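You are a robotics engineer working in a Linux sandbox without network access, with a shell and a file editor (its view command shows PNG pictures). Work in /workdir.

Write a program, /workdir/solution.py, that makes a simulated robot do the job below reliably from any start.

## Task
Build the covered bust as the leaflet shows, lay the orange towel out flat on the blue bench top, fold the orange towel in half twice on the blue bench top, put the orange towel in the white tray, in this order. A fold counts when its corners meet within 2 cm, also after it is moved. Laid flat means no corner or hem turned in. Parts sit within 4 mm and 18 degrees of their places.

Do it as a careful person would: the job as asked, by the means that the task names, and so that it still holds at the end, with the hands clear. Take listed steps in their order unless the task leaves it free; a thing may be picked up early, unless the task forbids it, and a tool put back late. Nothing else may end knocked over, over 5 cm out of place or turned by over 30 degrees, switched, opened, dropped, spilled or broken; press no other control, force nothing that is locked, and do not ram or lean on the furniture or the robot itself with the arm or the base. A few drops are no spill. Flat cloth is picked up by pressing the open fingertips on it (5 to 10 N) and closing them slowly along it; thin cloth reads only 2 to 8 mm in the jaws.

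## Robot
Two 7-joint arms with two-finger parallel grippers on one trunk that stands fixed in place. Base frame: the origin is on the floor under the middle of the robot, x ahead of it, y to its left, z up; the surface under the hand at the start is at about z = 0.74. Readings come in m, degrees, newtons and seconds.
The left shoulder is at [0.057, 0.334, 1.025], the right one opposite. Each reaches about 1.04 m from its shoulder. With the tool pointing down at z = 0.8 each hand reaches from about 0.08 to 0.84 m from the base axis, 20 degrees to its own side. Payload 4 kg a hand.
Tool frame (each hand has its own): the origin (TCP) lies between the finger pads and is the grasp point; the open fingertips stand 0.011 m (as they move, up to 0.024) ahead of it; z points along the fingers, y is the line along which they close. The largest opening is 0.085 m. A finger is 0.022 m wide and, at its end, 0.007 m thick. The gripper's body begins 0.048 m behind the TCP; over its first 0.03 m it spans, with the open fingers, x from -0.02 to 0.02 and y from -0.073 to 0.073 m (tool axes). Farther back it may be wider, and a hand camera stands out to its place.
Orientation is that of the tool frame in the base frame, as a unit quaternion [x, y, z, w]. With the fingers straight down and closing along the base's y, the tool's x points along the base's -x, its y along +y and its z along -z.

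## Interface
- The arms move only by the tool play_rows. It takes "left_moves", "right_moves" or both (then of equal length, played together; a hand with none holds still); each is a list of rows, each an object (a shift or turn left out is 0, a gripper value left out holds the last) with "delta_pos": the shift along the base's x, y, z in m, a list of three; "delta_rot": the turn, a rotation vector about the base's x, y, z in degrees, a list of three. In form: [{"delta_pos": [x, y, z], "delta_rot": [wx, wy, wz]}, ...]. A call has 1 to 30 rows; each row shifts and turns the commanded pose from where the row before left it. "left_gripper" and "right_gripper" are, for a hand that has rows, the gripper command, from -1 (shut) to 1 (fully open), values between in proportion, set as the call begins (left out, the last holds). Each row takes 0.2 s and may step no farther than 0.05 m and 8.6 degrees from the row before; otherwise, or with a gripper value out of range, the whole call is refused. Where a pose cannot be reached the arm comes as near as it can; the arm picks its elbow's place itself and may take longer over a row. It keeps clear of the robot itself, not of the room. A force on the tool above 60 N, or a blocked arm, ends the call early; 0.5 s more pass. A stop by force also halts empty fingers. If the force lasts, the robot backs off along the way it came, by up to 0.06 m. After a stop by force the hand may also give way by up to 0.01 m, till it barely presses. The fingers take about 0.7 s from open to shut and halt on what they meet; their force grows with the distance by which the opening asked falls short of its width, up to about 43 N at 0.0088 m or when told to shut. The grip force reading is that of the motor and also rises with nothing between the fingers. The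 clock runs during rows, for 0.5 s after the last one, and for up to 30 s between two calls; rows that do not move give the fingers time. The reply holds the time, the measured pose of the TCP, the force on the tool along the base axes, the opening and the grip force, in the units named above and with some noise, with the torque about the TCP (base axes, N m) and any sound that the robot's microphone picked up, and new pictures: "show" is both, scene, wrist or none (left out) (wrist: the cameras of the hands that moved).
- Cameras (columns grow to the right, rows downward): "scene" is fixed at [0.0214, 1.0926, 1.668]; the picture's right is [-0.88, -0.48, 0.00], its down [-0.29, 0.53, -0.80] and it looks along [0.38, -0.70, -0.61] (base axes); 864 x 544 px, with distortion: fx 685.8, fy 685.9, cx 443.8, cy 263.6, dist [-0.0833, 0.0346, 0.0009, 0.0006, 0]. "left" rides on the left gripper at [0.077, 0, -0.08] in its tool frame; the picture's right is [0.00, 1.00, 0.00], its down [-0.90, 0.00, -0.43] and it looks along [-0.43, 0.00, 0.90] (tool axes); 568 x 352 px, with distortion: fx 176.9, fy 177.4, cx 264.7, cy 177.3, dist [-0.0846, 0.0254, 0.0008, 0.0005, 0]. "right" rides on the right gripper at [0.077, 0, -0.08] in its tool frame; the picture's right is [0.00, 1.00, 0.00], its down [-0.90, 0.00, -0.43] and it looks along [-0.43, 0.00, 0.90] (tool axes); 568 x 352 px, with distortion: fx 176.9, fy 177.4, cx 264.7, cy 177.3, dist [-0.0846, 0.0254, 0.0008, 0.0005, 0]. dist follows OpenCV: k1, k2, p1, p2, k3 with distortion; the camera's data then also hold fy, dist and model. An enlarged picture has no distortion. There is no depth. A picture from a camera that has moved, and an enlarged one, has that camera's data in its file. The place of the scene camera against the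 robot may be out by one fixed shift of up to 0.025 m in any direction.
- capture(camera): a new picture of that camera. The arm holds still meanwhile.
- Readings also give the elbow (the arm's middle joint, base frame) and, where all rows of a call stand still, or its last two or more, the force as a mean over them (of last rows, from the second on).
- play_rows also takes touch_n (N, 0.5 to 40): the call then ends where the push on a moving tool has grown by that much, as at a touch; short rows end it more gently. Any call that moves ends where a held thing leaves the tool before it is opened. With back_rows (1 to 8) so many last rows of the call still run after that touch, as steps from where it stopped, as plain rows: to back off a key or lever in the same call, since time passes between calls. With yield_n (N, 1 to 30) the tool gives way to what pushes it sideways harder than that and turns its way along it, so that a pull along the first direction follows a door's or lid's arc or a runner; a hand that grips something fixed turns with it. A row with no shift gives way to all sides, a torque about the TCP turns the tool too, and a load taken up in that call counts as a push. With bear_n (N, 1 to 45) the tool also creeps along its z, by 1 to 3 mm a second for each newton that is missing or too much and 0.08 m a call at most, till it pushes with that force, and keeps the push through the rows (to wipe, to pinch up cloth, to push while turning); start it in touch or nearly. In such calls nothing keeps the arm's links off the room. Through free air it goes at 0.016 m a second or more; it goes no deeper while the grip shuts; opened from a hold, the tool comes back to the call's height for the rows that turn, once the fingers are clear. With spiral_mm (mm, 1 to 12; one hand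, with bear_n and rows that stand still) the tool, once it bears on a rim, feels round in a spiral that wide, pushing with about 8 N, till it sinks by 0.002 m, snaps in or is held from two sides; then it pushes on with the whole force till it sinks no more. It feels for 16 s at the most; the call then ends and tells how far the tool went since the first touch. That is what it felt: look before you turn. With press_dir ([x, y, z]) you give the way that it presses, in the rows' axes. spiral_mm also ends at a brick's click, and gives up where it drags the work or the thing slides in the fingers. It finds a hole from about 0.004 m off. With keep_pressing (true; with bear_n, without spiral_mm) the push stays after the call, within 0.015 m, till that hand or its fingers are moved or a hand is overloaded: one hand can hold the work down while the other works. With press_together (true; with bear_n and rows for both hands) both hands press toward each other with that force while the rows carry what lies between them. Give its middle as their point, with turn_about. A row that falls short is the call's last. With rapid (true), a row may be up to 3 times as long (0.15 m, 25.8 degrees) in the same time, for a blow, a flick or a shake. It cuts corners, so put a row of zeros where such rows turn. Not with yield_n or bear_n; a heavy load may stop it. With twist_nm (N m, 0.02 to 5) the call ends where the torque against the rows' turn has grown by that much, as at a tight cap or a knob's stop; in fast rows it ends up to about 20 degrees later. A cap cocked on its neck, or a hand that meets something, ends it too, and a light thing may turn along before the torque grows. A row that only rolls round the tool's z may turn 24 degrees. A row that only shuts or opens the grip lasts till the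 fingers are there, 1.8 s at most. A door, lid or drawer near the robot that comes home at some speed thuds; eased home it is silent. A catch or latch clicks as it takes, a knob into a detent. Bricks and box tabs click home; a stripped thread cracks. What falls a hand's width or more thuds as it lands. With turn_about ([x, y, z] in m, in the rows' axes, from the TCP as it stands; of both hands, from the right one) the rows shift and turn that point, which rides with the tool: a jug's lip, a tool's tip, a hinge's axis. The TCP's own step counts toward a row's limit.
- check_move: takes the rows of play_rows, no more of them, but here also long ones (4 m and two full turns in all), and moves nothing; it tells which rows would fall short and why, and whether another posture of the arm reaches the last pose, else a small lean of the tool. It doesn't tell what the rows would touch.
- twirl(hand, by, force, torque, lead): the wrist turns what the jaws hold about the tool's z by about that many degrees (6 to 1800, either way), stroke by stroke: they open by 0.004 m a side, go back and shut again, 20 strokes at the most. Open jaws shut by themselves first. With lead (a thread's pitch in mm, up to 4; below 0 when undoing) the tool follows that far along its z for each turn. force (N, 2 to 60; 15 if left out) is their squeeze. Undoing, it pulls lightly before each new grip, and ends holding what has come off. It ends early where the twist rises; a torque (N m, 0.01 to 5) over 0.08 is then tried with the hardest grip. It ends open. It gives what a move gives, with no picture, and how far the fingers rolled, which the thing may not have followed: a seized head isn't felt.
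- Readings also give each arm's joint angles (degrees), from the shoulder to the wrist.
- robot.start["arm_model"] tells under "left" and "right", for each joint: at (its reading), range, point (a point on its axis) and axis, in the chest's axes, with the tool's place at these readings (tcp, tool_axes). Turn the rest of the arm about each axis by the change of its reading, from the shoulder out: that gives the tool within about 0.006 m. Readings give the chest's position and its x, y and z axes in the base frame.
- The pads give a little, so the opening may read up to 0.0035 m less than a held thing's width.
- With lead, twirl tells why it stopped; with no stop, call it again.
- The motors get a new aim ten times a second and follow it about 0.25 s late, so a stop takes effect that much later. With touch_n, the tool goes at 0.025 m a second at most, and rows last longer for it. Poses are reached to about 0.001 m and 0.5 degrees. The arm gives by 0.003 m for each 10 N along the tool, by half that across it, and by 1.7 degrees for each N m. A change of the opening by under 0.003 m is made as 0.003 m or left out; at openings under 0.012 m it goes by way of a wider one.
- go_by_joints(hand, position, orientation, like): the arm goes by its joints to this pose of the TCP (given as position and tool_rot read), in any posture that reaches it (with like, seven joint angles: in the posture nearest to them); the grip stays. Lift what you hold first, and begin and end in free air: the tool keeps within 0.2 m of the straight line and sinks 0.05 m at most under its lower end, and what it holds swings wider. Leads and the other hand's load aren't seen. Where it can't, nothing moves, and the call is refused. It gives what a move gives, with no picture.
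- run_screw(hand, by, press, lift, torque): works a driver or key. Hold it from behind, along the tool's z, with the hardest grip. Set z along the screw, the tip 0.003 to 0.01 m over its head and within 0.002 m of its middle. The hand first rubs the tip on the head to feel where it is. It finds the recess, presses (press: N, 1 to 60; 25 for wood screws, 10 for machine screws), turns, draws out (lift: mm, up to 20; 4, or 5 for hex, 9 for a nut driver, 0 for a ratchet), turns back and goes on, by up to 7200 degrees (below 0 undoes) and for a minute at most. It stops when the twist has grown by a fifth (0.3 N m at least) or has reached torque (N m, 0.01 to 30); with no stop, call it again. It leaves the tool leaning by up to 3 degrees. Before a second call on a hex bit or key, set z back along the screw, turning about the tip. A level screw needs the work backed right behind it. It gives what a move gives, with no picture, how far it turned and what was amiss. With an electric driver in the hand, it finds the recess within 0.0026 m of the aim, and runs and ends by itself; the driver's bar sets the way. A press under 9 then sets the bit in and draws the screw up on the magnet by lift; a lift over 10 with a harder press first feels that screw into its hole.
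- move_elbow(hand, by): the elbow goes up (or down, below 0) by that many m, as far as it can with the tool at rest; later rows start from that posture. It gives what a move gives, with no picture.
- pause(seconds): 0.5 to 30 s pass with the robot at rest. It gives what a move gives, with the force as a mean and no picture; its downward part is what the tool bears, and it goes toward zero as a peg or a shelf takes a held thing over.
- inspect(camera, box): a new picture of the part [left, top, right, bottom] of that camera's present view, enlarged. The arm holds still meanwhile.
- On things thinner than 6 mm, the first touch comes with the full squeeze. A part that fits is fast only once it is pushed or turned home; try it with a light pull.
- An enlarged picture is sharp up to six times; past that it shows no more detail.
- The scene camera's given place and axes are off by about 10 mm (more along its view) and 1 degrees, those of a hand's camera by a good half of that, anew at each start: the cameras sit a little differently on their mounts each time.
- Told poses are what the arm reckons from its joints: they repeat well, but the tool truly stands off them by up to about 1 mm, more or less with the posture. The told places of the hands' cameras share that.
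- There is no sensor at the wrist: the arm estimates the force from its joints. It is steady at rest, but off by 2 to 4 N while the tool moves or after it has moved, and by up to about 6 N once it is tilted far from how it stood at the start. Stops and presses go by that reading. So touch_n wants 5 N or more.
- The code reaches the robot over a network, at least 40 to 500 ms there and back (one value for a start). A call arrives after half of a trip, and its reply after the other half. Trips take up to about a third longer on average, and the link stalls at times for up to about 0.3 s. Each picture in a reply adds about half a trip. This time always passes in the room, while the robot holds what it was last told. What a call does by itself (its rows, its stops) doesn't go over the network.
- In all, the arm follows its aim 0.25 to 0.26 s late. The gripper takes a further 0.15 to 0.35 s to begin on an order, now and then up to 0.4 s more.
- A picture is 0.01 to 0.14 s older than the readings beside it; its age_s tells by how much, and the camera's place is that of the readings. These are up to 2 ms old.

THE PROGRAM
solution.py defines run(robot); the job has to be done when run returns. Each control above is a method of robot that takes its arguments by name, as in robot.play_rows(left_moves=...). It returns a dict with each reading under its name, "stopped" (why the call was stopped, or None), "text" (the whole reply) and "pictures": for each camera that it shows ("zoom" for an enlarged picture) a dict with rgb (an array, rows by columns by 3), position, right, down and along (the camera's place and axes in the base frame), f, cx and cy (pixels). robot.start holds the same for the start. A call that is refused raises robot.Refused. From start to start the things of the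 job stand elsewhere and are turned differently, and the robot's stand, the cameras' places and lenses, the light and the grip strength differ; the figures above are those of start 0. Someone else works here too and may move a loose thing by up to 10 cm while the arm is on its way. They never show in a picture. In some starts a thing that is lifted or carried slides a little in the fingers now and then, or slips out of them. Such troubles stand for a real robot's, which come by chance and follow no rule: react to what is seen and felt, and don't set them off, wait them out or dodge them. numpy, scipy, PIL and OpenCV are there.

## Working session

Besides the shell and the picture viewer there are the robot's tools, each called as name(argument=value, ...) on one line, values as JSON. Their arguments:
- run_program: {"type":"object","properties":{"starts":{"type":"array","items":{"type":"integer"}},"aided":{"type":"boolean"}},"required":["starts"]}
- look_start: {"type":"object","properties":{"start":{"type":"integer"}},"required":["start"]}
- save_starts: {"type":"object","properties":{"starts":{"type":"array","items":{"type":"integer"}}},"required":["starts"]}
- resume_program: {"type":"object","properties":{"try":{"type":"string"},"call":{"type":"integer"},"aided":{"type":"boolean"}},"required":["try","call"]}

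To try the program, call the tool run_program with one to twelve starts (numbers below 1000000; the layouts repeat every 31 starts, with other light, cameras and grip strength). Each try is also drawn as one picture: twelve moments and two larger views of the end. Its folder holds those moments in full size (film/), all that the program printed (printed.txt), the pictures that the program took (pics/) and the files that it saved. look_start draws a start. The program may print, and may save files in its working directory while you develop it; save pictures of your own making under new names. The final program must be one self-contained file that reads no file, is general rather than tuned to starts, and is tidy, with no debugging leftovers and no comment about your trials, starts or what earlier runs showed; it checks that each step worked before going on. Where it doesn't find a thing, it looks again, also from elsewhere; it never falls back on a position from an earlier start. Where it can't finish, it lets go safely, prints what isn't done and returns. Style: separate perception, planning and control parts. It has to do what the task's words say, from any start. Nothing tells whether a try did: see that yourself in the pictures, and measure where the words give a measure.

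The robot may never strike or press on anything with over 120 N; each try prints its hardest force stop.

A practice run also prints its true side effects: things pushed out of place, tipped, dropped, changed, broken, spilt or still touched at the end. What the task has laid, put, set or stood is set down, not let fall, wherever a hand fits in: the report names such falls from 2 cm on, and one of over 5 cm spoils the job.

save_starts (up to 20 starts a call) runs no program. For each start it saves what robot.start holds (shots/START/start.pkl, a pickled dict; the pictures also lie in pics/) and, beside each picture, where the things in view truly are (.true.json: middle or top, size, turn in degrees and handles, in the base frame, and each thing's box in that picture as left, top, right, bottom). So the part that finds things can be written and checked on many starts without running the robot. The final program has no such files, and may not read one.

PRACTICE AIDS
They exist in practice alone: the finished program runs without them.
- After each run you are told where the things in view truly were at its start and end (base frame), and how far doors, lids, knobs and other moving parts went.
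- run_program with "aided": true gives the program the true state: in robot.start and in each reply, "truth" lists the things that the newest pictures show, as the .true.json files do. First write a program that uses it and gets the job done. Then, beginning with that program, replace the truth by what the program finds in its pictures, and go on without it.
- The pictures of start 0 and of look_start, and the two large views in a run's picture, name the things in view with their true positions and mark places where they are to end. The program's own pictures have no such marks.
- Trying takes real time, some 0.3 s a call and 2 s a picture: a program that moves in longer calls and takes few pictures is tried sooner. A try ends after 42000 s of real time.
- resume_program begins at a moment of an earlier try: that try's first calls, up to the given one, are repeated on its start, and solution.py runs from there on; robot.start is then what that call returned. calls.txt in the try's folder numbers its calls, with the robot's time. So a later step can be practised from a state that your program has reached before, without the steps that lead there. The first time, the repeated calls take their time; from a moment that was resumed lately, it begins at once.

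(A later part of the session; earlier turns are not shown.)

```bash
cd /workdir; cat src/50_control.py src/55_work.py; cat dev/dbg.py dev/d1.py
```

```text
# ======================================================================================
# Control
# ======================================================================================

FULL_OPENING = 0.085
HOME = {hand: (np.array([0.38, side * 0.33, 1.09]), np.array([side * 90.0, 0, 0])) for hand, side in SIDE.items()}
EASY_POSTURE = [0, 10, 0, 95, 0, 75, 75]


def gripper_command(opening):
    return float(np.clip(2 * opening / FULL_OPENING - 1, -1, 1))


class Arms:
    """Moves the two hands along waypoints (position, attitude) and keeps their latest readings."""

    def __init__(self, robot):
        self.robot = robot
        self.reading = robot.start
        self.lens = {hand: robot.start["pictures"][hand] for hand in SIDE}
        self.mount = {hand: np.zeros(6) for hand in SIDE}
        self.bench_tone = {hand: np.zeros(3) for hand in SIDE}
        self.yaw = {hand: heading(self.position(hand) - SHOULDER[hand])
                    + side * (165 - self.reading[hand + "_joint angles"][6]) for hand, side in SIDE.items()}

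    def position(self, hand):
        return np.array(self.reading[hand + "_position"])

    def rotation(self, hand):
        return Rotation.from_quat(self.reading[hand + "_tool_rot"])

    def attitude(self, hand):
        return tool_attitude(self.rotation(hand), self.yaw[hand])

    def waypoint(self, hand):
        return self.position(hand), self.attitude(hand)

    def width(self, hand):
        return self.reading[hand + "_width"]

    def force(self, hand):
        return np.array(self.reading[hand + "_force"])

    def _rows(self, paths, step, turn):
        """Rows that take the hands through their waypoints together, and where they end."""
        now = {hand: self.waypoint(hand) for hand in paths}
        rows = {hand: [] for hand in paths}
        for waypoints in zip(*paths.values()):
            goal = {hand: (now[hand][0] if position is None else np.array(position, float),
                           now[hand][1] if attitude is None else np.r_[attitude, 0.0, 0.0][:3])
                    for hand, (position, attitude) in zip(paths, waypoints)}
            count = max(1, *(int(np.ceil(max(np.linalg.norm(goal[hand][0] - now[hand][0]) / step,
                                             np.linalg.norm(goal[hand][1] - now[hand][1]) / turn)))
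                             for hand in paths))
            for hand in paths:
                attitudes = np.linspace(now[hand][1], goal[hand][1], count + 1)
                for before, after in zip(attitudes, attitudes[1:]):
                    change = tool_rotation(after) * tool_rotation(before).inv()
                    rows[hand].append({"delta_pos": ((goal[hand][0] - now[hand][0]) / count).tolist(),
                                       "delta_rot": change.as_rotvec(degrees=True).tolist()})
            now = goal
        return rows, now

    def follow(self, paths, step=0.045, turn=8.0, opening=None, rest=0, **options):
        """Play paths {hand: waypoints}; None in a waypoint keeps that part. True if all got to their ends."""
        rows, ends = self._rows(paths, step, turn)
        for hand in paths:
            rows[hand] += [{"delta_pos": [0, 0, 0]}] * rest
            if opening is not None:
                options[hand + "_gripper"] = gripper_command(opening)
        chunk = 20 if any(abs(ends[hand][1][0] - self.yaw[hand]) > 150 for hand in paths) else 30
        for first in range(0, len(rows[hand]), chunk):
            moves = {hand + "_moves": rows[hand][first:first + chunk] for hand in paths}
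            self.reading = self.robot.play_rows(**moves, **options)
            for hand in paths:
                self.yaw[hand] = self.attitude(hand)[0]
            if self.reading["stopped"]:
                return False
        return all(np.linalg.norm(self.position(hand) - position) < 0.012
                   and np.linalg.norm(self.attitude(hand) - attitude) < 5 for hand, (position, attitude) in ends.items())

    def go(self, hand, position=None, attitude=None, **options):
        return self.follow({hand: [(position, attitude)]}, **options)

    def shift(self, hand, by, **options):
        return self.go(hand, self.position(hand) + by, **options)

    def grip(self, hands, opening, rest=1, **options):
        """Set the opening with the hands at rest."""
        for hand in hands:
            options[hand + "_moves"] = [{"delta_pos": [0, 0, 0]}] * rest
            options[hand + "_gripper"] = gripper_command(opening)
        self.reading = self.robot.play_rows(**options)

    def pinch(self, inwards, opening):
        """Press the open fingertips down and gather the cloth; of each hand {hand: inward}, only the outer finger moves."""
        pressing, steps = {"bear_n": 7, "press_dir": [0, 0, -1]}, 4
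        self.grip(inwards, opening, rest=5, **pressing)
        for step in range(1, steps + 1):
            orders = {hand + "_gripper": gripper_command(opening * (1 - step / steps)) for hand in inwards}
            for hand, inward in inwards.items():
                orders[hand + "_moves"] = [{"delta_pos": [*(inward * opening / 2 / steps).tolist(), 0]}, {"delta_pos": [0, 0, 0]}]
            self.reading = self.robot.play_rows(**orders, **pressing)

    def tension(self):
        """Twice the pull of what the hands hold between them."""
        return (self.force("right") - self.force("left")) @ unit(self.position("left") - self.position("right"))

    def can_follow(self, paths):
        rows, _ = self._rows(paths, 0.2, 40)
        try:
            text = self.robot.check_move(**{hand + "_moves": rows[hand] for hand in paths})["text"]
        except self.robot.Refused:
            return False
        return "short" not in text

    def go_home(self):
        """Raise both hands and draw them in, and undo any awkward posture of the arms."""
        self.follow({hand: [(np.r_[self.position(hand)[:2], max(self.position(hand)[2], 1.0)], None),
                            (HOME[hand][0], [self.yaw[hand]])] for hand in SIDE})
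        for hand, (position, attitude) in HOME.items():
            try:
                self.reading = self.robot.go_by_joints(hand=hand, position=position.tolist(), like=EASY_POSTURE,
                                                       orientation=tool_rotation(attitude).as_quat().tolist())
                self.yaw[hand] = attitude[0]
            except self.robot.Refused:
                self.go(hand, position, attitude)

    def look(self, hand, target, radius):
        """An enlarged view of the hand's camera that takes in that radius round the target."""
        lens, rotation = self.lens[hand], self.rotation(hand)
        local = (rotation.inv().apply(target - self.position(hand)) - CAMERA_PLACE) @ CAMERA_AXES
        flat = local[:2] / local[2]
        flat *= 1 + lens["dist"][0] * (flat @ flat) + lens["dist"][1] * (flat @ flat) ** 2
        size = np.array(lens["rgb"].shape[1::-1])
        half = np.clip(radius * lens["f"] / local[2], size[1] / 12, size[1] / 2)
        middle = np.clip(flat * lens["f"] + [lens["cx"], lens["cy"]], half, size - half)
        return self._enlarge(hand, np.r_[middle - half, middle + half])

    def look_around(self, hand):
        """Four overlapping views that take in what the hand's camera sees clear of the fingers."""
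        return [self._enlarge(hand, np.array([left, top, left + 216, top + 134]))
                for top in (0, 100) for left in (70, 244)]

    def _enlarge(self, hand, box):
        reply = self.robot.inspect(camera=hand, box=np.round(box).astype(int).tolist())
        return View(reply["pictures"]["zoom"], self.mount[hand], self.bench_tone[hand])


# ======================================================================================
# Job: knowing the bench and getting about it
# ======================================================================================

# yaw, lean forward, lean outward, and the spots that the left and the right camera look at
SURVEY = [(30, 0, 0, (0.58, 0.12), (0.58, -0.33)), (95, 12, 0, (0.60, 0.30), (0.60, -0.22)),
          (170, 20, 0, (0.60, 0.45), (0.60, -0.08)), (240, 10, 0, (0.58, 0.30), (0.58, -0.22)),
          (180, 15, 0, (0.58, 0.10), (0.58, -0.38)), (100, 12, 10, (0.62, 0.48), (0.58, -0.12))]


class Workplace:
    """What is known of the things on the bench, and the hands' ways round them."""

    def __init__(self, arms):
        self.arms = arms
        self.plan = None
        self.poses = dict.fromkeys((STAND, *PARTS, COVER))
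        self.built = []

    def survey(self, stations=SURVEY):
        """Look the bench over with both hands. The first look also calibrates their cameras."""
        arms, pictures = self.arms, {hand: [] for hand in SIDE}
        arms.go_home()
        for yaw, forward, outward, *spots in stations:
            arms.follow({hand: [viewpoint(at_height(spot, 0), [side * yaw, forward, side * outward], 0.38, 12)]
                         for (hand, side), spot in zip(SIDE.items(), spots)}, rest=1)
            for hand in SIDE:
                pictures[hand].append([view.picture for view in arms.look_around(hand)])
        arms.follow({hand: [HOME[hand]] for hand in SIDE})
        if self.plan is None:
            for hand in SIDE:
                arms.mount[hand] = fit_mount(pictures[hand])
                arms.bench_tone[hand] = find_bench_tone(sum(pictures[hand], []))
        views = [View(picture, arms.mount[hand], arms.bench_tone[hand])
                 for hand in SIDE for picture in sum(pictures[hand], [])]
        self.plan = BenchPlan(views)
        for thing, old in self.poses.items():
            if thing is STAND and old is not None:
                found = find(views, thing)
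                old[:2] = old[:2] if found is None else found[:2]
            elif thing not in self.built:
                self.poses[thing] = find(views, thing)
                debug('surveyed', thing, self.poses[thing])

    def obstacles(self, *but):
        columns = [self.plan.columns()]
        for thing, pose in self.poses.items():
            if thing in self.built and thing not in but:
                columns.append(columns_of(thing, *seat_pose(thing, self.poses[STAND])))
            elif thing not in but and pose is not None:
                columns.append(columns_of(thing, pose))
        return np.vstack(columns)

    def travel(self, hand, goal, held=None, load=np.zeros((0, 4)), **options):
        """Go to the waypoint over whatever stands in between. The load is balls in the tool frame."""
        balls = np.vstack([hand_balls(max(self.arms.width(hand), options.get("opening", 0))), load])
        path = route(hand, self.arms.waypoint(hand), goal, balls, self.obstacles(held))
        arrived = self.arms.follow({hand: path}, rest=1, **options)
        if not arrived: debug(f'travel short {goal} {self.arms.waypoint(hand)} {self.arms.reading[hand + "_joint angles"]}')
        return arrived

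    def view_of(self, hand, spot, radius, height=0.3, aside=(0, 0)):
        """A view of the spot from that height and that far aside, or from as near there as the hand gets."""
        target = at_height(spot, 0.02)
        for extra in (0, 0.05, 0.1):
            goal = best_viewpoint(hand, target, np.r_[aside, height + extra], self.arms.yaw[hand], self.obstacles())
            if goal is not None:
                self.travel(hand, goal, opening=FULL_OPENING)
                break
        return self.arms.look(hand, target, radius)



import pickle,time
TRUTH={};G={};LOG=open('log.txt','w',buffering=1)
def log(*a): print(*a,file=LOG)
np.set_printoptions(precision=1,suppress=True,linewidth=200)
class Spy:
    """dev wrapper: keeps truth, prints stops"""
    def __init__(s,r):
        s._r=r;s.Refused=r.Refused;s.start=dict(r.start);s.note(r.start);s.n=0;s.last=r.start
        if 'left_position' not in s.start or set(s.start.get('pictures') or {})<{'left','right','scene'}:
            pics={h:s.note(r.capture(camera=h))['pictures'][h] for h in('left','right','scene')}
            s.start=dict(r.pause(seconds=0.5));s.start['pictures']=pics
        G['spy']=s
    def note(s,r):
        for t in r.get('truth') or []: TRUTH[t['name']+('_top' if 'top' in t else '')]=t
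        if 'left_position' in r: s.last=r
        if r.get('stopped'): log('  STOP',r['time_s'],r['stopped'].split('; the comm')[0])
        return r
    def __getattr__(s,n):
        f=getattr(s._r,n)
        def call(**k):
            s.n+=1;return s.note(f(**k))
        return call
def st(A,h):
    r=A.reading;return f"t={r['time_s']} p={r[h+'_position']} F={r[h+'_force']} w={r[h+'_width']} ff={r[h+'_finger_force']}"
def tw():
    t=TRUTH['orange towel'];return f"{t['own_corners']} open {t['lies_open']} top {t['top_z']}"
NAMES={'stand':'bust stand','cover':'clear dust cover','plinth':'walnut plinth','neck':'grey bust neck','head':'grey bust head'}
def debug(msg,thing=None,pose=None,level=0.0):
    r=G['spy'].last;o=f"#{G['spy'].n} t{r['time_s']:.0f} {msg}"
    if thing is not None:
        o+=' '+thing.name
        t=TRUTH.get(NAMES[thing.name])
        if pose is None: o+=' None'
        elif t:
            y=t['yaw']+180;q=np.array(t['centre'][:2])+direction(y)*{'head':-0.0192,'neck':-0.0062}.get(thing.name,0)
            o+=f" true-est {(q-pose[:2])*1000} z {(t['foot_top_z'][0]-0.74-level)*1000:.0f} yaw {wrap(y-pose[2],thing.period or 360) if thing is not COVER else 0:.1f} tilt {t['tilt']}"
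        else: o+=f" {pose*[1000,1000,1]}"
    log(o+f" | w {r['left_width']*1000:.1f} F {r['left_force']} j7 {r['left_joint angles'][6]:.0f}")
_v=[0]
def debug_view(view,cloth):
    _v[0]+=1;pickle.dump((view.picture,view.bench_tone,TRUTH['orange towel'],G['arms'].mount['left' if G['arms'].position('left')@[0,1,0]<0.3 else 'right']),open(f'top{_v[0]:02d}.pkl','wb'))
    q,m=cloth.quadrilateral()
    log(f"#{G['spy'].n} t{G['spy'].last['time_s']:.0f} VIEW{_v[0]} {tw()} area {cloth.area/.1045:.2f} whole {cloth.whole} misfit {m*1000:.0f} sides {np.linalg.norm(q-np.roll(q,1,0),axis=1)*1000}")
def setup(robot,bust=True):
    """survey and bust, or the state that an earlier try saved"""
    import os
    S=Spy(robot);A=G['arms']=Arms(S);P=Workplace(A)
    if robot.start['time_s']>1:
        d=pickle.load(open('/workdir/dev/state.pkl','rb'));A.mount,A.bench_tone=d['mount'],d['tone'];P.plan=BenchPlan.__new__(BenchPlan);P.plan.__dict__=d['plan'];P.plan.grid=Grid((0.15, -0.95), (1.25, 0.95), 0.005)
        P.poses=dict(zip(P.poses,d['poses']));P.built=list(Bust.order);return S,A,P
    P.survey()
    if bust: Bust(P).build()
    pickle.dump(dict(mount=A.mount,tone=A.bench_tone,plan={k:v for k,v in P.plan.__dict__.items() if k not in('views','grid')},poses=list(P.poses.values())),open('state.pkl','wb'))
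    log(f'#{S.n} BUST DONE');return S,A,P
TRIES=5
def run(robot):
    global VARIANT
    VARIANT=int(abs(robot.start['left_position'][0])*1e4)%2
    S,A,P=setup(robot);A.go_home();T=Towel(P)
    try: T.spread();log('FLAT')
    except Trouble as e: log(e);T.see()
```

```bash
cd /workdir; cat src/40_plan.py src/60_bust.py
```

```text
# ======================================================================================
# Planning: reach, clearance, viewpoints and routes
# ======================================================================================
# A waypoint is (position, attitude). Obstacles are upright columns, rows of [x, y, radius, top].

SHOULDER = {"left": np.array([0.058, 0.334, 1.025]), "right": np.array([0.058, -0.334, 1.025])}
UPPER_ARM, FOREARM, WRIST_TO_TOOL = 0.421, 0.314, 0.3095
FINGERTIP = 0.022


def unwound(hand, position, attitude):
    """The same attitude, with its yaw taken from the one turn that the wrist can roll through."""
    middle = heading(position - SHOULDER[hand]) + SIDE[hand] * 170
    return np.r_[middle + wrap(attitude[0] - middle), attitude[1:]]


def reachable(hand, position, attitude):
    """Whether the waypoint suits the arm's length and the wrist's bend and roll, with the elbow up."""
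    along = tool_rotation(attitude).apply(UP)
    wrist = position - along * WRIST_TO_TOOL - SHOULDER[hand]
    span, outward = np.linalg.norm(wrist), unit(wrist)
    if not 0.27 < span < 0.728:
        return False
    ahead = (span ** 2 + FOREARM ** 2 - UPPER_ARM ** 2) / (2 * span * FOREARM)
    forearm = ahead * outward - np.sqrt(1 - ahead ** 2) * unit(UP - outward[2] * outward)
    roll = SIDE[hand] * (attitude[0] - heading(position - SHOULDER[hand]))
    return forearm @ along > -0.36 and 15 < roll < 310


def leaned_to_reach(hand, position, attitude):
    """The waypoint, with the fingers leaned away from the shoulder as far as the arm's length asks."""
    outward = np.r_[0, unit((position - SHOULDER[hand])[:2])]
    leans = [attitude + lean * outward for lean in range(0, 60, 3)]
    return position, next((lean for lean in leans if reachable(hand, position, lean)), attitude)


def hand_balls(opening):
    """The hand, as balls [x, y, z, radius] in the tool frame."""
    half = opening / 2
    side = np.array([[0, half + 0.002, 0.008, 0.012], [0, half + 0.005, -0.015, 0.012],
                     [0, half + 0.018, -0.035, 0.018], [0, 0.052, -0.06, 0.022],
                     [0.082, 0.008, -0.09, 0.026], [0.055, 0.02, -0.165, 0.03]])
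    trunk = [[0, 0, -0.085, 0.04], [0, 0, -0.13, 0.045], [0, 0, -0.18, 0.048], [0, 0, -0.24, 0.05], [0, 0, -0.31, 0.055]]
    return np.vstack([side, side * [1, -1, 1, 1], trunk])


def columns_of(thing, pose, level=0.0):
    """Columns that enclose a thing."""
    balls = thing.solid.balls
    centres = placed(balls[:, :3], pose, level)
    if thing is HEAD:
        return np.c_[centres[:, :2], balls[:, 3], centres[:, 2] + balls[:, 3]]
    if thing is NECK:
        return np.c_[placed([[-0.002, 0, 0], [0.014, 0, 0]], pose)[:, :2], [0.02, 0.019], BENCH_Z + level + np.array([0.048, 0.064])]
    body = [*pose[:2], np.linalg.norm(balls[:, :2], axis=1).max() + 0.002, centres[:, 2].max()]
    return np.array([body, [*pose[:2], 0.014 if thing is COVER else 0.004, body[3] + 0.022]])


def clearance(waypoint, balls, columns):
    """The least gap between the obstacles and these balls of the tool frame."""
    centres = waypoint[0] + tool_rotation(waypoint[1]).apply(balls[:, :3])
    beside = np.linalg.norm(centres[:, None, :2] - columns[:, :2], axis=2) - columns[:, 2]
    above = centres[:, None, 2] - columns[:, 3]
    return (np.hypot(np.maximum(beside, 0), np.maximum(above, 0)) - balls[:, 3:]).min(initial=1.0)


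def route(hand, start, goal, balls, columns):
    """Waypoints up, across and down to the goal, at the least height that clears the obstacles."""
    shares = np.linspace(0, 1, 2 + int(np.linalg.norm((goal[0] - start[0])[:2]) / 0.02 + abs(goal[1] - start[1])[0] / 15))
    needed = min(0.015, *(clearance(end, balls, columns) - 0.002 for end in (start, goal)))
    for height in np.arange(max(start[0][2], goal[0][2]), 1.15, 0.015):
        path = [leaned_to_reach(hand, np.r_[(start[0] + share * (goal[0] - start[0]))[:2], height],
                                start[1] + share * (goal[1] - start[1])) for share in shares]
        if min(clearance(waypoint, balls, columns) for waypoint in path) >= needed:
            break
    return [path[0], path[len(path) // 2], path[-1], goal]


def viewpoint(target, attitude, distance, lean=0.0):
    """The waypoint from which the hand's camera sees the target at that distance, so far off the tool's axis."""
    sight = np.array([-np.sin(np.radians(lean)), 0, np.cos(np.radians(lean))])
    attitude = np.r_[attitude, 0.0, 0.0][:3]
    return target - tool_rotation(attitude).apply(CAMERA_PLACE + sight * distance), attitude


def best_viewpoint(hand, target, offset, near_yaw, columns):
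    """A waypoint that puts the camera about at that offset from the target, with a clear sight of it."""
    options = []
    for yaw in SIDE[hand] * np.arange(30, 300, 15):
        for lean, back in product(range(0, 50, 10), (0, 0.04, 0.08, 0.14, 0.2)):
            outward = unit((target - SHOULDER[hand])[:2])
            attitude = np.r_[yaw, lean * outward]
            camera = target + offset - np.r_[back * outward, 0]
            x, y, z = tool_rotation(attitude).inv().apply(target - camera)
            askew = max(abs(np.degrees(np.arctan2(-x, z)) - 10) - 12, 0) + max(abs(np.degrees(np.arctan2(y, z))) - 15, 0)
            options.append((abs(yaw - near_yaw) / 10 + lean / 5 + 2 * askew + 400 * back,
                            camera - tool_rotation(attitude).apply(CAMERA_PLACE), attitude))
    for _, position, attitude in sorted(options, key=lambda option: option[0]):
        if reachable(hand, position, attitude) and clearance((position, attitude), hand_balls(0.085), columns) > 0.015:
            return position, attitude
    return None


# ======================================================================================
# Planning: grasps of the bust's parts and the cover
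# ======================================================================================

STAND_PEG = -0.0218
# point: of the tool, in the thing's frame; seat: where the thing's origin ends, along the stand's nose and up;
# peg: the height of the peg or step that it goes over
Hold = namedtuple("Hold", "point width opening turns seat peg")
HOLDS = {
    PLINTH: Hold([0, 0, 0.026], 0.046, 0.066, range(0, 360, 90), (STAND_PEG, 0.020), 0.014),
    NECK: Hold([0.0062, 0, 0.034], 0.0372, 0.058, (0, 180), (STAND_PEG, 0.042), 0.020),
    HEAD: Hold([0.005, 0, 0.030], 0.040, 0.060, (0, 180), (STAND_PEG + 0.0137, 0.090), 0.016),
    COVER: Hold([0, 0, 0.174], 0.027, 0.060, range(0, 360, 15), (0, 0.014), 0.006),
}


def seat_pose(thing, stand):
    along, level = HOLDS[thing].seat
    return np.r_[stand[:2] + along * direction(stand[2]), stand[2]], level


def hand_on(hand, thing, grasp, pose, level=0.0):
    """The waypoint of a hand that has that grasp (an attitude in the thing's frame) of a thing at that pose."""
    position = placed(HOLDS[thing].point, pose, level)
    return position, unwound(hand, position, np.r_[grasp[0] + pose[2], turned(grasp[1:], pose[2])])


def choose_grasp(hand, thing, pose, goal, level, rise, columns):
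    """The grasp with which the hand is best clear and within reach where it takes the thing and where it sets it.

    Returns the grasp, the goal with the yaw that suits it, and the gap that is left.
    """
    balls, best = hand_balls(HOLDS[thing].opening), (-np.inf, None, None, -1.0)
    goal_yaws = {360: [0], 90: [0, 90, 180, 270], 0: range(0, 360, 30)}[thing.period]
    for turn, pitch, roll in product(HOLDS[thing].turns, (0, 12, -12, 24, -24), (0, 6, -6) if thing.period else (0,)):
        grasp = np.r_[turn, turned([pitch, roll], turn)]
        taking = hand_on(hand, thing, grasp, pose)
        if not reachable(hand, taking[0] + 0.03 * UP, taking[1]):
            continue
        gap_taking = clearance(taking, balls, columns)
        for extra in goal_yaws:
            setting = hand_on(hand, thing, grasp, goal + [0, 0, extra], level)
            if reachable(hand, setting[0] + rise * UP, setting[1]):
                gap = min(gap_taking, clearance(setting, balls, columns))
                score = 1000 * min(gap, 0.02) - abs(pitch) / 6 - abs(roll) - abs(setting[1][0] - taking[1][0]) / 100
                if score > best[0]:
                    best = score, grasp, goal + [0, 0, extra], gap
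    return best[1:]


def probe_offsets():
    """Offsets (along and across the fingers' width) at which to feel for a peg, the likeliest first."""
    offsets = 0.0022 * np.array([(i + j / 2, 0.866 * j) for i in range(-5, 6) for j in range(-3, 4)])
    odds = np.linalg.norm(offsets / [0.007, 0.005], axis=1)
    return offsets[np.argsort(odds)][:np.sum(odds < 1)]


def free_spots(plan, columns):
    """Spots in front of the left arm with room round them, the roomiest first."""
    spots = np.array(list(product(np.arange(0.4, 0.68, 0.03), np.arange(0.0, 0.62, 0.03))))
    gaps = (np.linalg.norm(spots[:, None] - columns[:, :2], axis=2) - columns[:, 2]).min(axis=1, initial=1.0)
    return spots[np.argsort(-np.minimum(gaps, plan.room(spots) + 0.03))]


def grasps_of_fallen(points):
    """Firm grasps (waypoint, width, flaw) with level jaws of a thing with these points on its surface."""
    middle, grasps = points.mean(axis=0), []
    pads = np.array(list(product(np.arange(-0.04, 0.041, 0.005), np.arange(-0.05, 0.03, 0.005))))
    for yaw, pitch in product(range(0, 180, 10), range(-60, 61, 12)):
        attitude = np.r_[yaw, pitch * direction(yaw)]
        tool = tool_rotation(attitude)
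        local = tool.inv().apply(points - middle)
        beside, ahead = (local[:, ::2] - pads[:, None]).transpose(2, 0, 1)
        outside = np.maximum(np.abs(beside) - 0.011, ahead - FINGERTIP)
        for pad, edge, depth in zip(pads, outside, ahead):
            firm, loose = local[edge < -0.002], local[edge < 0.003]
            if len(firm) < 12 or depth.min() < -0.04:
                continue
            touches = [np.average(firm, axis=0, weights=np.exp(side * firm[:, 1] / 0.0007)) for side in (1, -1)]
            width = np.ptp(firm[:, 1])
            slope, skew = np.ptp(loose[:, 1]) - width, np.linalg.norm((touches[0] - touches[1])[::2])
            if 0.006 < width < 0.064 and slope < 0.004 and skew < 0.002 + 0.2 * width:
                centre = np.mean(touches, axis=0)
                position = middle + tool.apply([pad[0], centre[1], pad[1]])
                flaw = 2 * slope + skew + 0.15 * np.linalg.norm(centre)
                grasps += [((position, attitude + [turn, 0, 0]), width, flaw) for turn in (0, 180)]
    return sorted(grasps, key=lambda grasp: grasp[2])


def over_bench(waypoint, opening):
    """Whether fingertips, knuckles and camera stay above the bench."""
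    tips = [[x, side * (opening / 2 + 0.007), FINGERTIP + 0.002, 0.001] for x in (-0.011, 0.011) for side in (1, -1)]
    balls = np.vstack([tips, hand_balls(opening) + [0, 0, 0, 0.002]])
    balls = balls[(balls[:, 2] > FINGERTIP) | (balls[:, 2] < -0.02)]
    return (waypoint[0][2] + tool_rotation(waypoint[1]).apply(balls[:, :3])[:, 2] - balls[:, 3]).min() > BENCH_Z


def righting_moves(hand, thing, rotation, shift, spot, columns):
    """Moves (taking, setting, width) that stand a fallen part up on the spot, or else lay it there the handy way round."""
    def workable(waypoint, opening):
        return (over_bench(waypoint, opening) and reachable(hand, waypoint[0] + 0.06 * UP, waypoint[1])
                and np.linalg.norm(waypoint[1][1:]) < 65 and clearance(waypoint, hand_balls(opening), columns) > 0.004)

    surface = thing.solid.surface()
    grasps = [((position, unwound(hand, position, attitude)), width)
              for (position, attitude), width, _ in grasps_of_fallen(rotation.apply(surface) + shift)]
    grasps = [(taking, width) for taking, width in grasps if workable(taking, width + 0.018)]
    handy = heading(SHOULDER[hand][:2] - spot) - heading(rotation.apply(UP))
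    upright = [(Rotation.from_euler("z", yaw, degrees=True), BENCH_Z) for yaw in range(0, 360, 30)]
    lying = [(Rotation.from_euler("z", handy, degrees=True) * rotation, BENCH_Z - rotation.apply(surface)[:, 2].min())]
    for goals in (upright, lying):
        for taking, width in grasps:
            settings = []
            for goal, height in goals:
                change = goal * rotation.inv()
                position = change.apply(taking[0] - shift) + np.r_[spot, height]
                attitude = unwound(hand, position, tool_attitude(change * tool_rotation(taking[1]), 0))
                if np.linalg.norm(attitude[1:]) > 65:
                    break
                if workable((position, attitude), width + 0.018):
                    settings.append((position, attitude))
            if settings:
                yield taking, min(settings, key=lambda end: np.linalg.norm((end[1] - taking[1]) * [0.3, 1, 1])), width


# ======================================================================================
# Job: the bust
# ======================================================================================


class Bust:
    """Builds the bust on its stand with the left hand and covers it."""

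    hand = "left"
    order = (*PARTS, COVER)

    def __init__(self, place):
        self.place, self.arms, self.poses = place, place.arms, place.poses
        self.nose_seen = False

    def build(self):
        built = self.place.built
        for _ in range(16):
            goal = self.check_stand()
            if len(built) == len(self.order):
                return
            self.add(self.order[len(built)], goal)
        raise Trouble(f"the {self.order[min(len(built), 3)].name} could not be put in its place")

    def sight(self, thing):
        """Look at the thing from above, and more widely if it is not at its last place. Returns the view, or None."""
        near = {STAND: 0.1, COVER: 0.14}.get(thing, 0.06)
        for radius in (near, near + 0.12, near) if self.poses[thing] is not None else ():
            view = self.place.view_of(self.hand, self.poses[thing], radius, 0.36 if thing is COVER else 0.3)
            others = [pose for other, pose in self.poses.items()
                      if other in PARTS and other not in (thing, *self.place.built) and pose is not None]
            pose = find([view], thing, taken=others)
            debug('sight', thing, pose)
            if pose is not None:
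                moved = np.linalg.norm(pose[:2] - self.poses[thing][:2])
                self.poses[thing] = pose if thing is not STAND else np.r_[pose[:2], self.poses[thing][2]]
                if moved < 0.03:
                    return view
            elif radius > near:
                break
        return None

    def locate(self, thing):
        """Find the thing wherever it is, and stand it up if it has fallen over. Returns a view of it."""
        view = self.sight(thing)
        for _ in range(3):
            if view is None:
                self.place.survey(SURVEY[1:4])
                view = self.sight(thing)
            if view is None and thing in PARTS:
                self.poses[thing] = None
                self.stand_up(thing)
                view = self.sight(thing)
        if view is None:
            raise Trouble(f"the {thing.name} was not found upright")
        return view

    def check_stand(self):
        """Look at the stand and at what was last put on it. Returns the pose that the next thing is to have."""
        built = self.place.built
        if COVER in built:
            view = self.place.view_of(self.hand, self.poses[STAND], 0.14, 0.4)
            debug('cover check', COVER, find([view], COVER, 0.014), 0.014)
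            if not gone(view, COVER, *seat_pose(COVER, self.poses[STAND])):
                return None
            built.remove(COVER)
        view = self.locate(STAND)
        nose = nose_heading(view, self.poses[STAND])
        if nose is not None and not (self.nose_seen and abs(wrap(nose - self.poses[STAND][2])) < 3):
            self.poses[STAND][2], self.nose_seen = nose, True
        debug(f'nose {nose}')
        if not self.nose_seen:
            raise Trouble("the lettering of the stand was not found")
        while built and not self.shows_seated(view, built[-1]):
            view = self.place.view_of(self.hand, self.poses[STAND], 0.07, 0.25, (-0.04, 0))
            if not self.shows_seated(view, built[-1]):
                self.poses[built.pop()] = None
        thing = self.order[len(built)]
        goal, level = seat_pose(thing, self.poses[STAND])
        peg = None if thing is COVER else find_peg(view, goal, level + HOLDS[thing].peg)
        debug(f'peg {None if peg is None else 1000 * (peg - goal[:2])}')
        return goal if peg is None else np.r_[peg, goal[2]]

    def shows_seated(self, view, part):
        pose, level = seat_pose(part, self.poses[STAND])
        inside = silhouette(view, part, pose, level, 0.003)
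        share = (mask_of(view, part)[::3, ::3] & inside).sum() / max(inside.sum(), 1)
        debug(f'seated {part.name} {share:.2f}')
        return share > 0.7

    def add(self, thing, goal):
        """One try at taking the thing and setting it in its place."""
        arms, hand, place, hold = self.arms, self.hand, self.place, HOLDS[thing]
        rise, level = 0.16 if thing is COVER else hold.peg + 0.03, hold.seat[1]
        self.locate(thing)
        grasp, goal, gap = choose_grasp(hand, thing, self.poses[thing], goal, level, rise, place.obstacles(thing, *place.built))
        debug(f'grasp {grasp} gap {gap:.3f}')
        if gap < 0.002:
            self.make_room(thing)
            return
        position, attitude = hand_on(hand, thing, grasp, goal, level) if self.pick(thing, grasp) else (None, None)
        if position is None:
            return
        if (self.carry(thing, (position + rise * UP, attitude))
                and not gone(arms.look(hand, at_height(self.poses[STAND], 0.02), 0.09), STAND, self.poses[STAND])
                and self.insert(thing, position)):
            self.let_go(thing)
            debug('released', thing, goal, level)
            place.built.append(thing)
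        elif self.holds(thing):
            if np.linalg.norm((arms.position(hand) - position)[:2]) < 0.02:
                arms.go(hand, np.r_[arms.position(hand)[:2], position[2] + rise], step=0.01)
            self.put_down(thing, grasp, self.poses[thing])
        else:
            debug('LOST')
            arms.go(hand, at_height(arms.position(hand), max(0.24, arms.position(hand)[2] - BENCH_Z)), opening=FULL_OPENING)

    def holds(self, thing):
        return abs(self.arms.width(self.hand) - HOLDS[thing].width) < 0.006

    def pick(self, thing, grasp):
        """Close the hand on the upright thing. False if it is not where it was seen."""
        arms, hand, hold = self.arms, self.hand, HOLDS[thing]
        position, attitude = hand_on(hand, thing, grasp, self.poses[thing])
        above = (0.04 if thing is COVER else thing.height + 0.045 - hold.point[2]) * UP
        if not self.place.travel(hand, (position + above, attitude), opening=hold.opening):
            arms.go_home()
            return False
        if gone(arms.look(hand, position, 0.06), thing, self.poses[thing]):
            debug('gone')
            return False
        if arms.follow({hand: [(position + 0.6 * above, attitude), (position, attitude)]}, step=0.01, touch_n=10):
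            arms.grip([hand], hold.width + 0.003, rest=2)
            arms.grip([hand], 0, rest=3)
            debug('gripped')
            if self.holds(thing):
                return True
        self.let_go(thing)
        return False

    def carry(self, thing, goal):
        arms, hand, balls = self.arms, self.hand, thing.solid.balls
        turn = Rotation.from_euler("z", self.poses[thing][2], degrees=True)
        load = np.c_[(arms.rotation(hand).inv() * turn).apply(balls[:, :3] - HOLDS[thing].point), balls[:, 3] + 0.002]
        arrived = self.place.travel(hand, goal, thing, load, step=0.025, turn=6)
        debug(f'carried {arrived}')
        return arrived and self.holds(thing)

    def insert(self, thing, seat):
        """Feel for the seat with the held thing, straight down so as not to tip it, and press it home.

        The thing may have slid in the fingers, so a stop well below another one also counts as the seat.
        """
        arms, hand, depth = self.arms, self.hand, HOLDS[thing].peg
        if not arms.go(hand, seat + (depth + 0.025) * UP, step=0.005, touch_n=8):
            arms.shift(hand, 0.02 * UP)
            return False
        stops, offsets = [], list(turned(probe_offsets(), arms.yaw[hand]))
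        while offsets and self.holds(thing):
            spot = seat[:2] + offsets.pop(0)
            highest = max([height for height, _ in stops], default=depth)
            arms.go(hand, np.r_[spot, arms.position(hand)[2]], rest=1)
            arms.go(hand, np.r_[spot, seat[2] - 0.001], step=0.002, touch_n=7)
            debug(f'probe {(spot - seat[:2]) * 1000} {1000 * (arms.position(hand) - seat)}')
            for force, sunk in ((15, 0.001), (22, 0.003)) if thing in PARTS else ():
                if arms.position(hand)[2] < seat[2] + highest - sunk:
                    arms.grip([hand], 0, rest=6, bear_n=force, press_dir=[0, 0, -1])
                    debug(f'pressed {1000 * (arms.position(hand) - seat)}')
            height = arms.position(hand)[2] - seat[2]
            if height < max(0.5 * depth, highest - 0.7 * depth):
                return height > -0.012 and self.holds(thing)
            stops.append((height, spot - seat[:2]))
            lowest, offset = min(stops, key=lambda stop: stop[0])
            if lowest < height - 0.7 * depth and len(stops) < 30:
                offsets.insert(0, offset)
            arms.go(hand, np.r_[spot, seat[2] + height + depth + 0.003], step=0.01)
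        return False

    def let_go(self, thing):
        self.arms.grip([self.hand], HOLDS[thing].opening, rest=4)
        self.arms.shift(self.hand, 0.06 * UP, step=0.02)

    def put_down(self, thing, grasp, pose):
        """Stand the held thing on the bench."""
        position, attitude = hand_on(self.hand, thing, grasp, pose)
        self.carry(thing, (position + 0.04 * UP, attitude))
        self.arms.go(self.hand, position - 0.004 * UP, attitude, step=0.003, touch_n=7)
        self.let_go(thing)
        self.poses[thing] = pose

    def make_room(self, thing):
        """Move away the loose thing that stands nearest to this one, or else this one itself."""
        place = self.place
        loose = [other for other in self.order if other not in place.built and self.poses[other] is not None]
        loose.sort(key=lambda other: (other is thing, np.linalg.norm(self.poses[other][:2] - self.poses[thing][:2])))
        for other in loose:
            self.locate(other)
            pose, columns = self.poses[other], place.obstacles(other)
            spot = free_spots(place.plan, place.obstacles())[0]
            grasp, goal, gap = choose_grasp(self.hand, other, pose, np.r_[spot, pose[2]], 0.0, 0.03, columns)
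            if gap > 0.002 and self.pick(other, grasp):
                self.put_down(other, grasp, goal)
                return

    def stand_up(self, part):
        """One try at finding a fallen part and standing it up."""
        arms, hand, place = self.arms, self.hand, self.place
        for spot in sorted(place.plan.patches(part.material), key=lambda spot: np.linalg.norm(spot - [0.5, 0.25]))[:4]:
            if not reachable(hand, *leaned_to_reach(hand, at_height(spot, 0.1), np.array([120.0, 0, 0]))):
                continue
            views = [place.view_of(hand, spot, 0.07, 0.24, 0.13 * direction(angle)) for angle in (90, 180, 270)]
            fallen = find_fallen(views + [place.view_of(hand, spot, 0.07)], part, spot)
            debug(f'fallen {spot * 1000} {None if fallen is None else (fallen[0].apply(UP) * 100, fallen[1] * 1000)}', part, np.r_[spot, 0])
            if fallen is None:
                continue
            columns = place.obstacles(part)
            free = free_spots(place.plan, columns)[0]
            moves = righting_moves(hand, part, *fallen, free, columns)
            for taking, setting, width in islice(moves, 25):
                back = [end[0] - 0.06 * tool_rotation(end[1]).apply(UP) for end in (taking, setting)]
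                high = [(at_height(end[0], 0.14), end[1]) for end in (taking, setting)]
                if arms.can_follow({hand: [high[0], taking, *high, setting]}):
                    break
            else:
                continue
            debug(f'righting {taking} {setting} {width}')
            if not (place.travel(hand, (back[0], taking[1]), opening=width + 0.018) or arms.go(hand, back[0], taking[1])):
                return
            arms.go(hand, *taking, step=0.008, touch_n=10)
            arms.grip([hand], width + 0.003, rest=2)
            arms.grip([hand], 0, rest=3)
            debug('righting grip')
            if arms.width(hand) > width / 2:
                arms.shift(hand, 0.06 * UP, step=0.02)
                load = np.array([[0, 0, 0.01, 0.06]])
                if place.travel(hand, (setting[0] + 0.025 * UP, setting[1]), part, load, step=0.025, turn=6):
                    arms.go(hand, setting[0] - 0.004 * UP, step=0.004, touch_n=6)
            debug(f'righting set {1000 * (arms.position(hand) - setting[0])}')
            arms.grip([hand], min(width + 0.03, FULL_OPENING), rest=4)
            arms.shift(hand, -0.07 * arms.rotation(hand).apply(UP), step=0.015)
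            self.poses[part] = np.r_[free, 0]
            return
```

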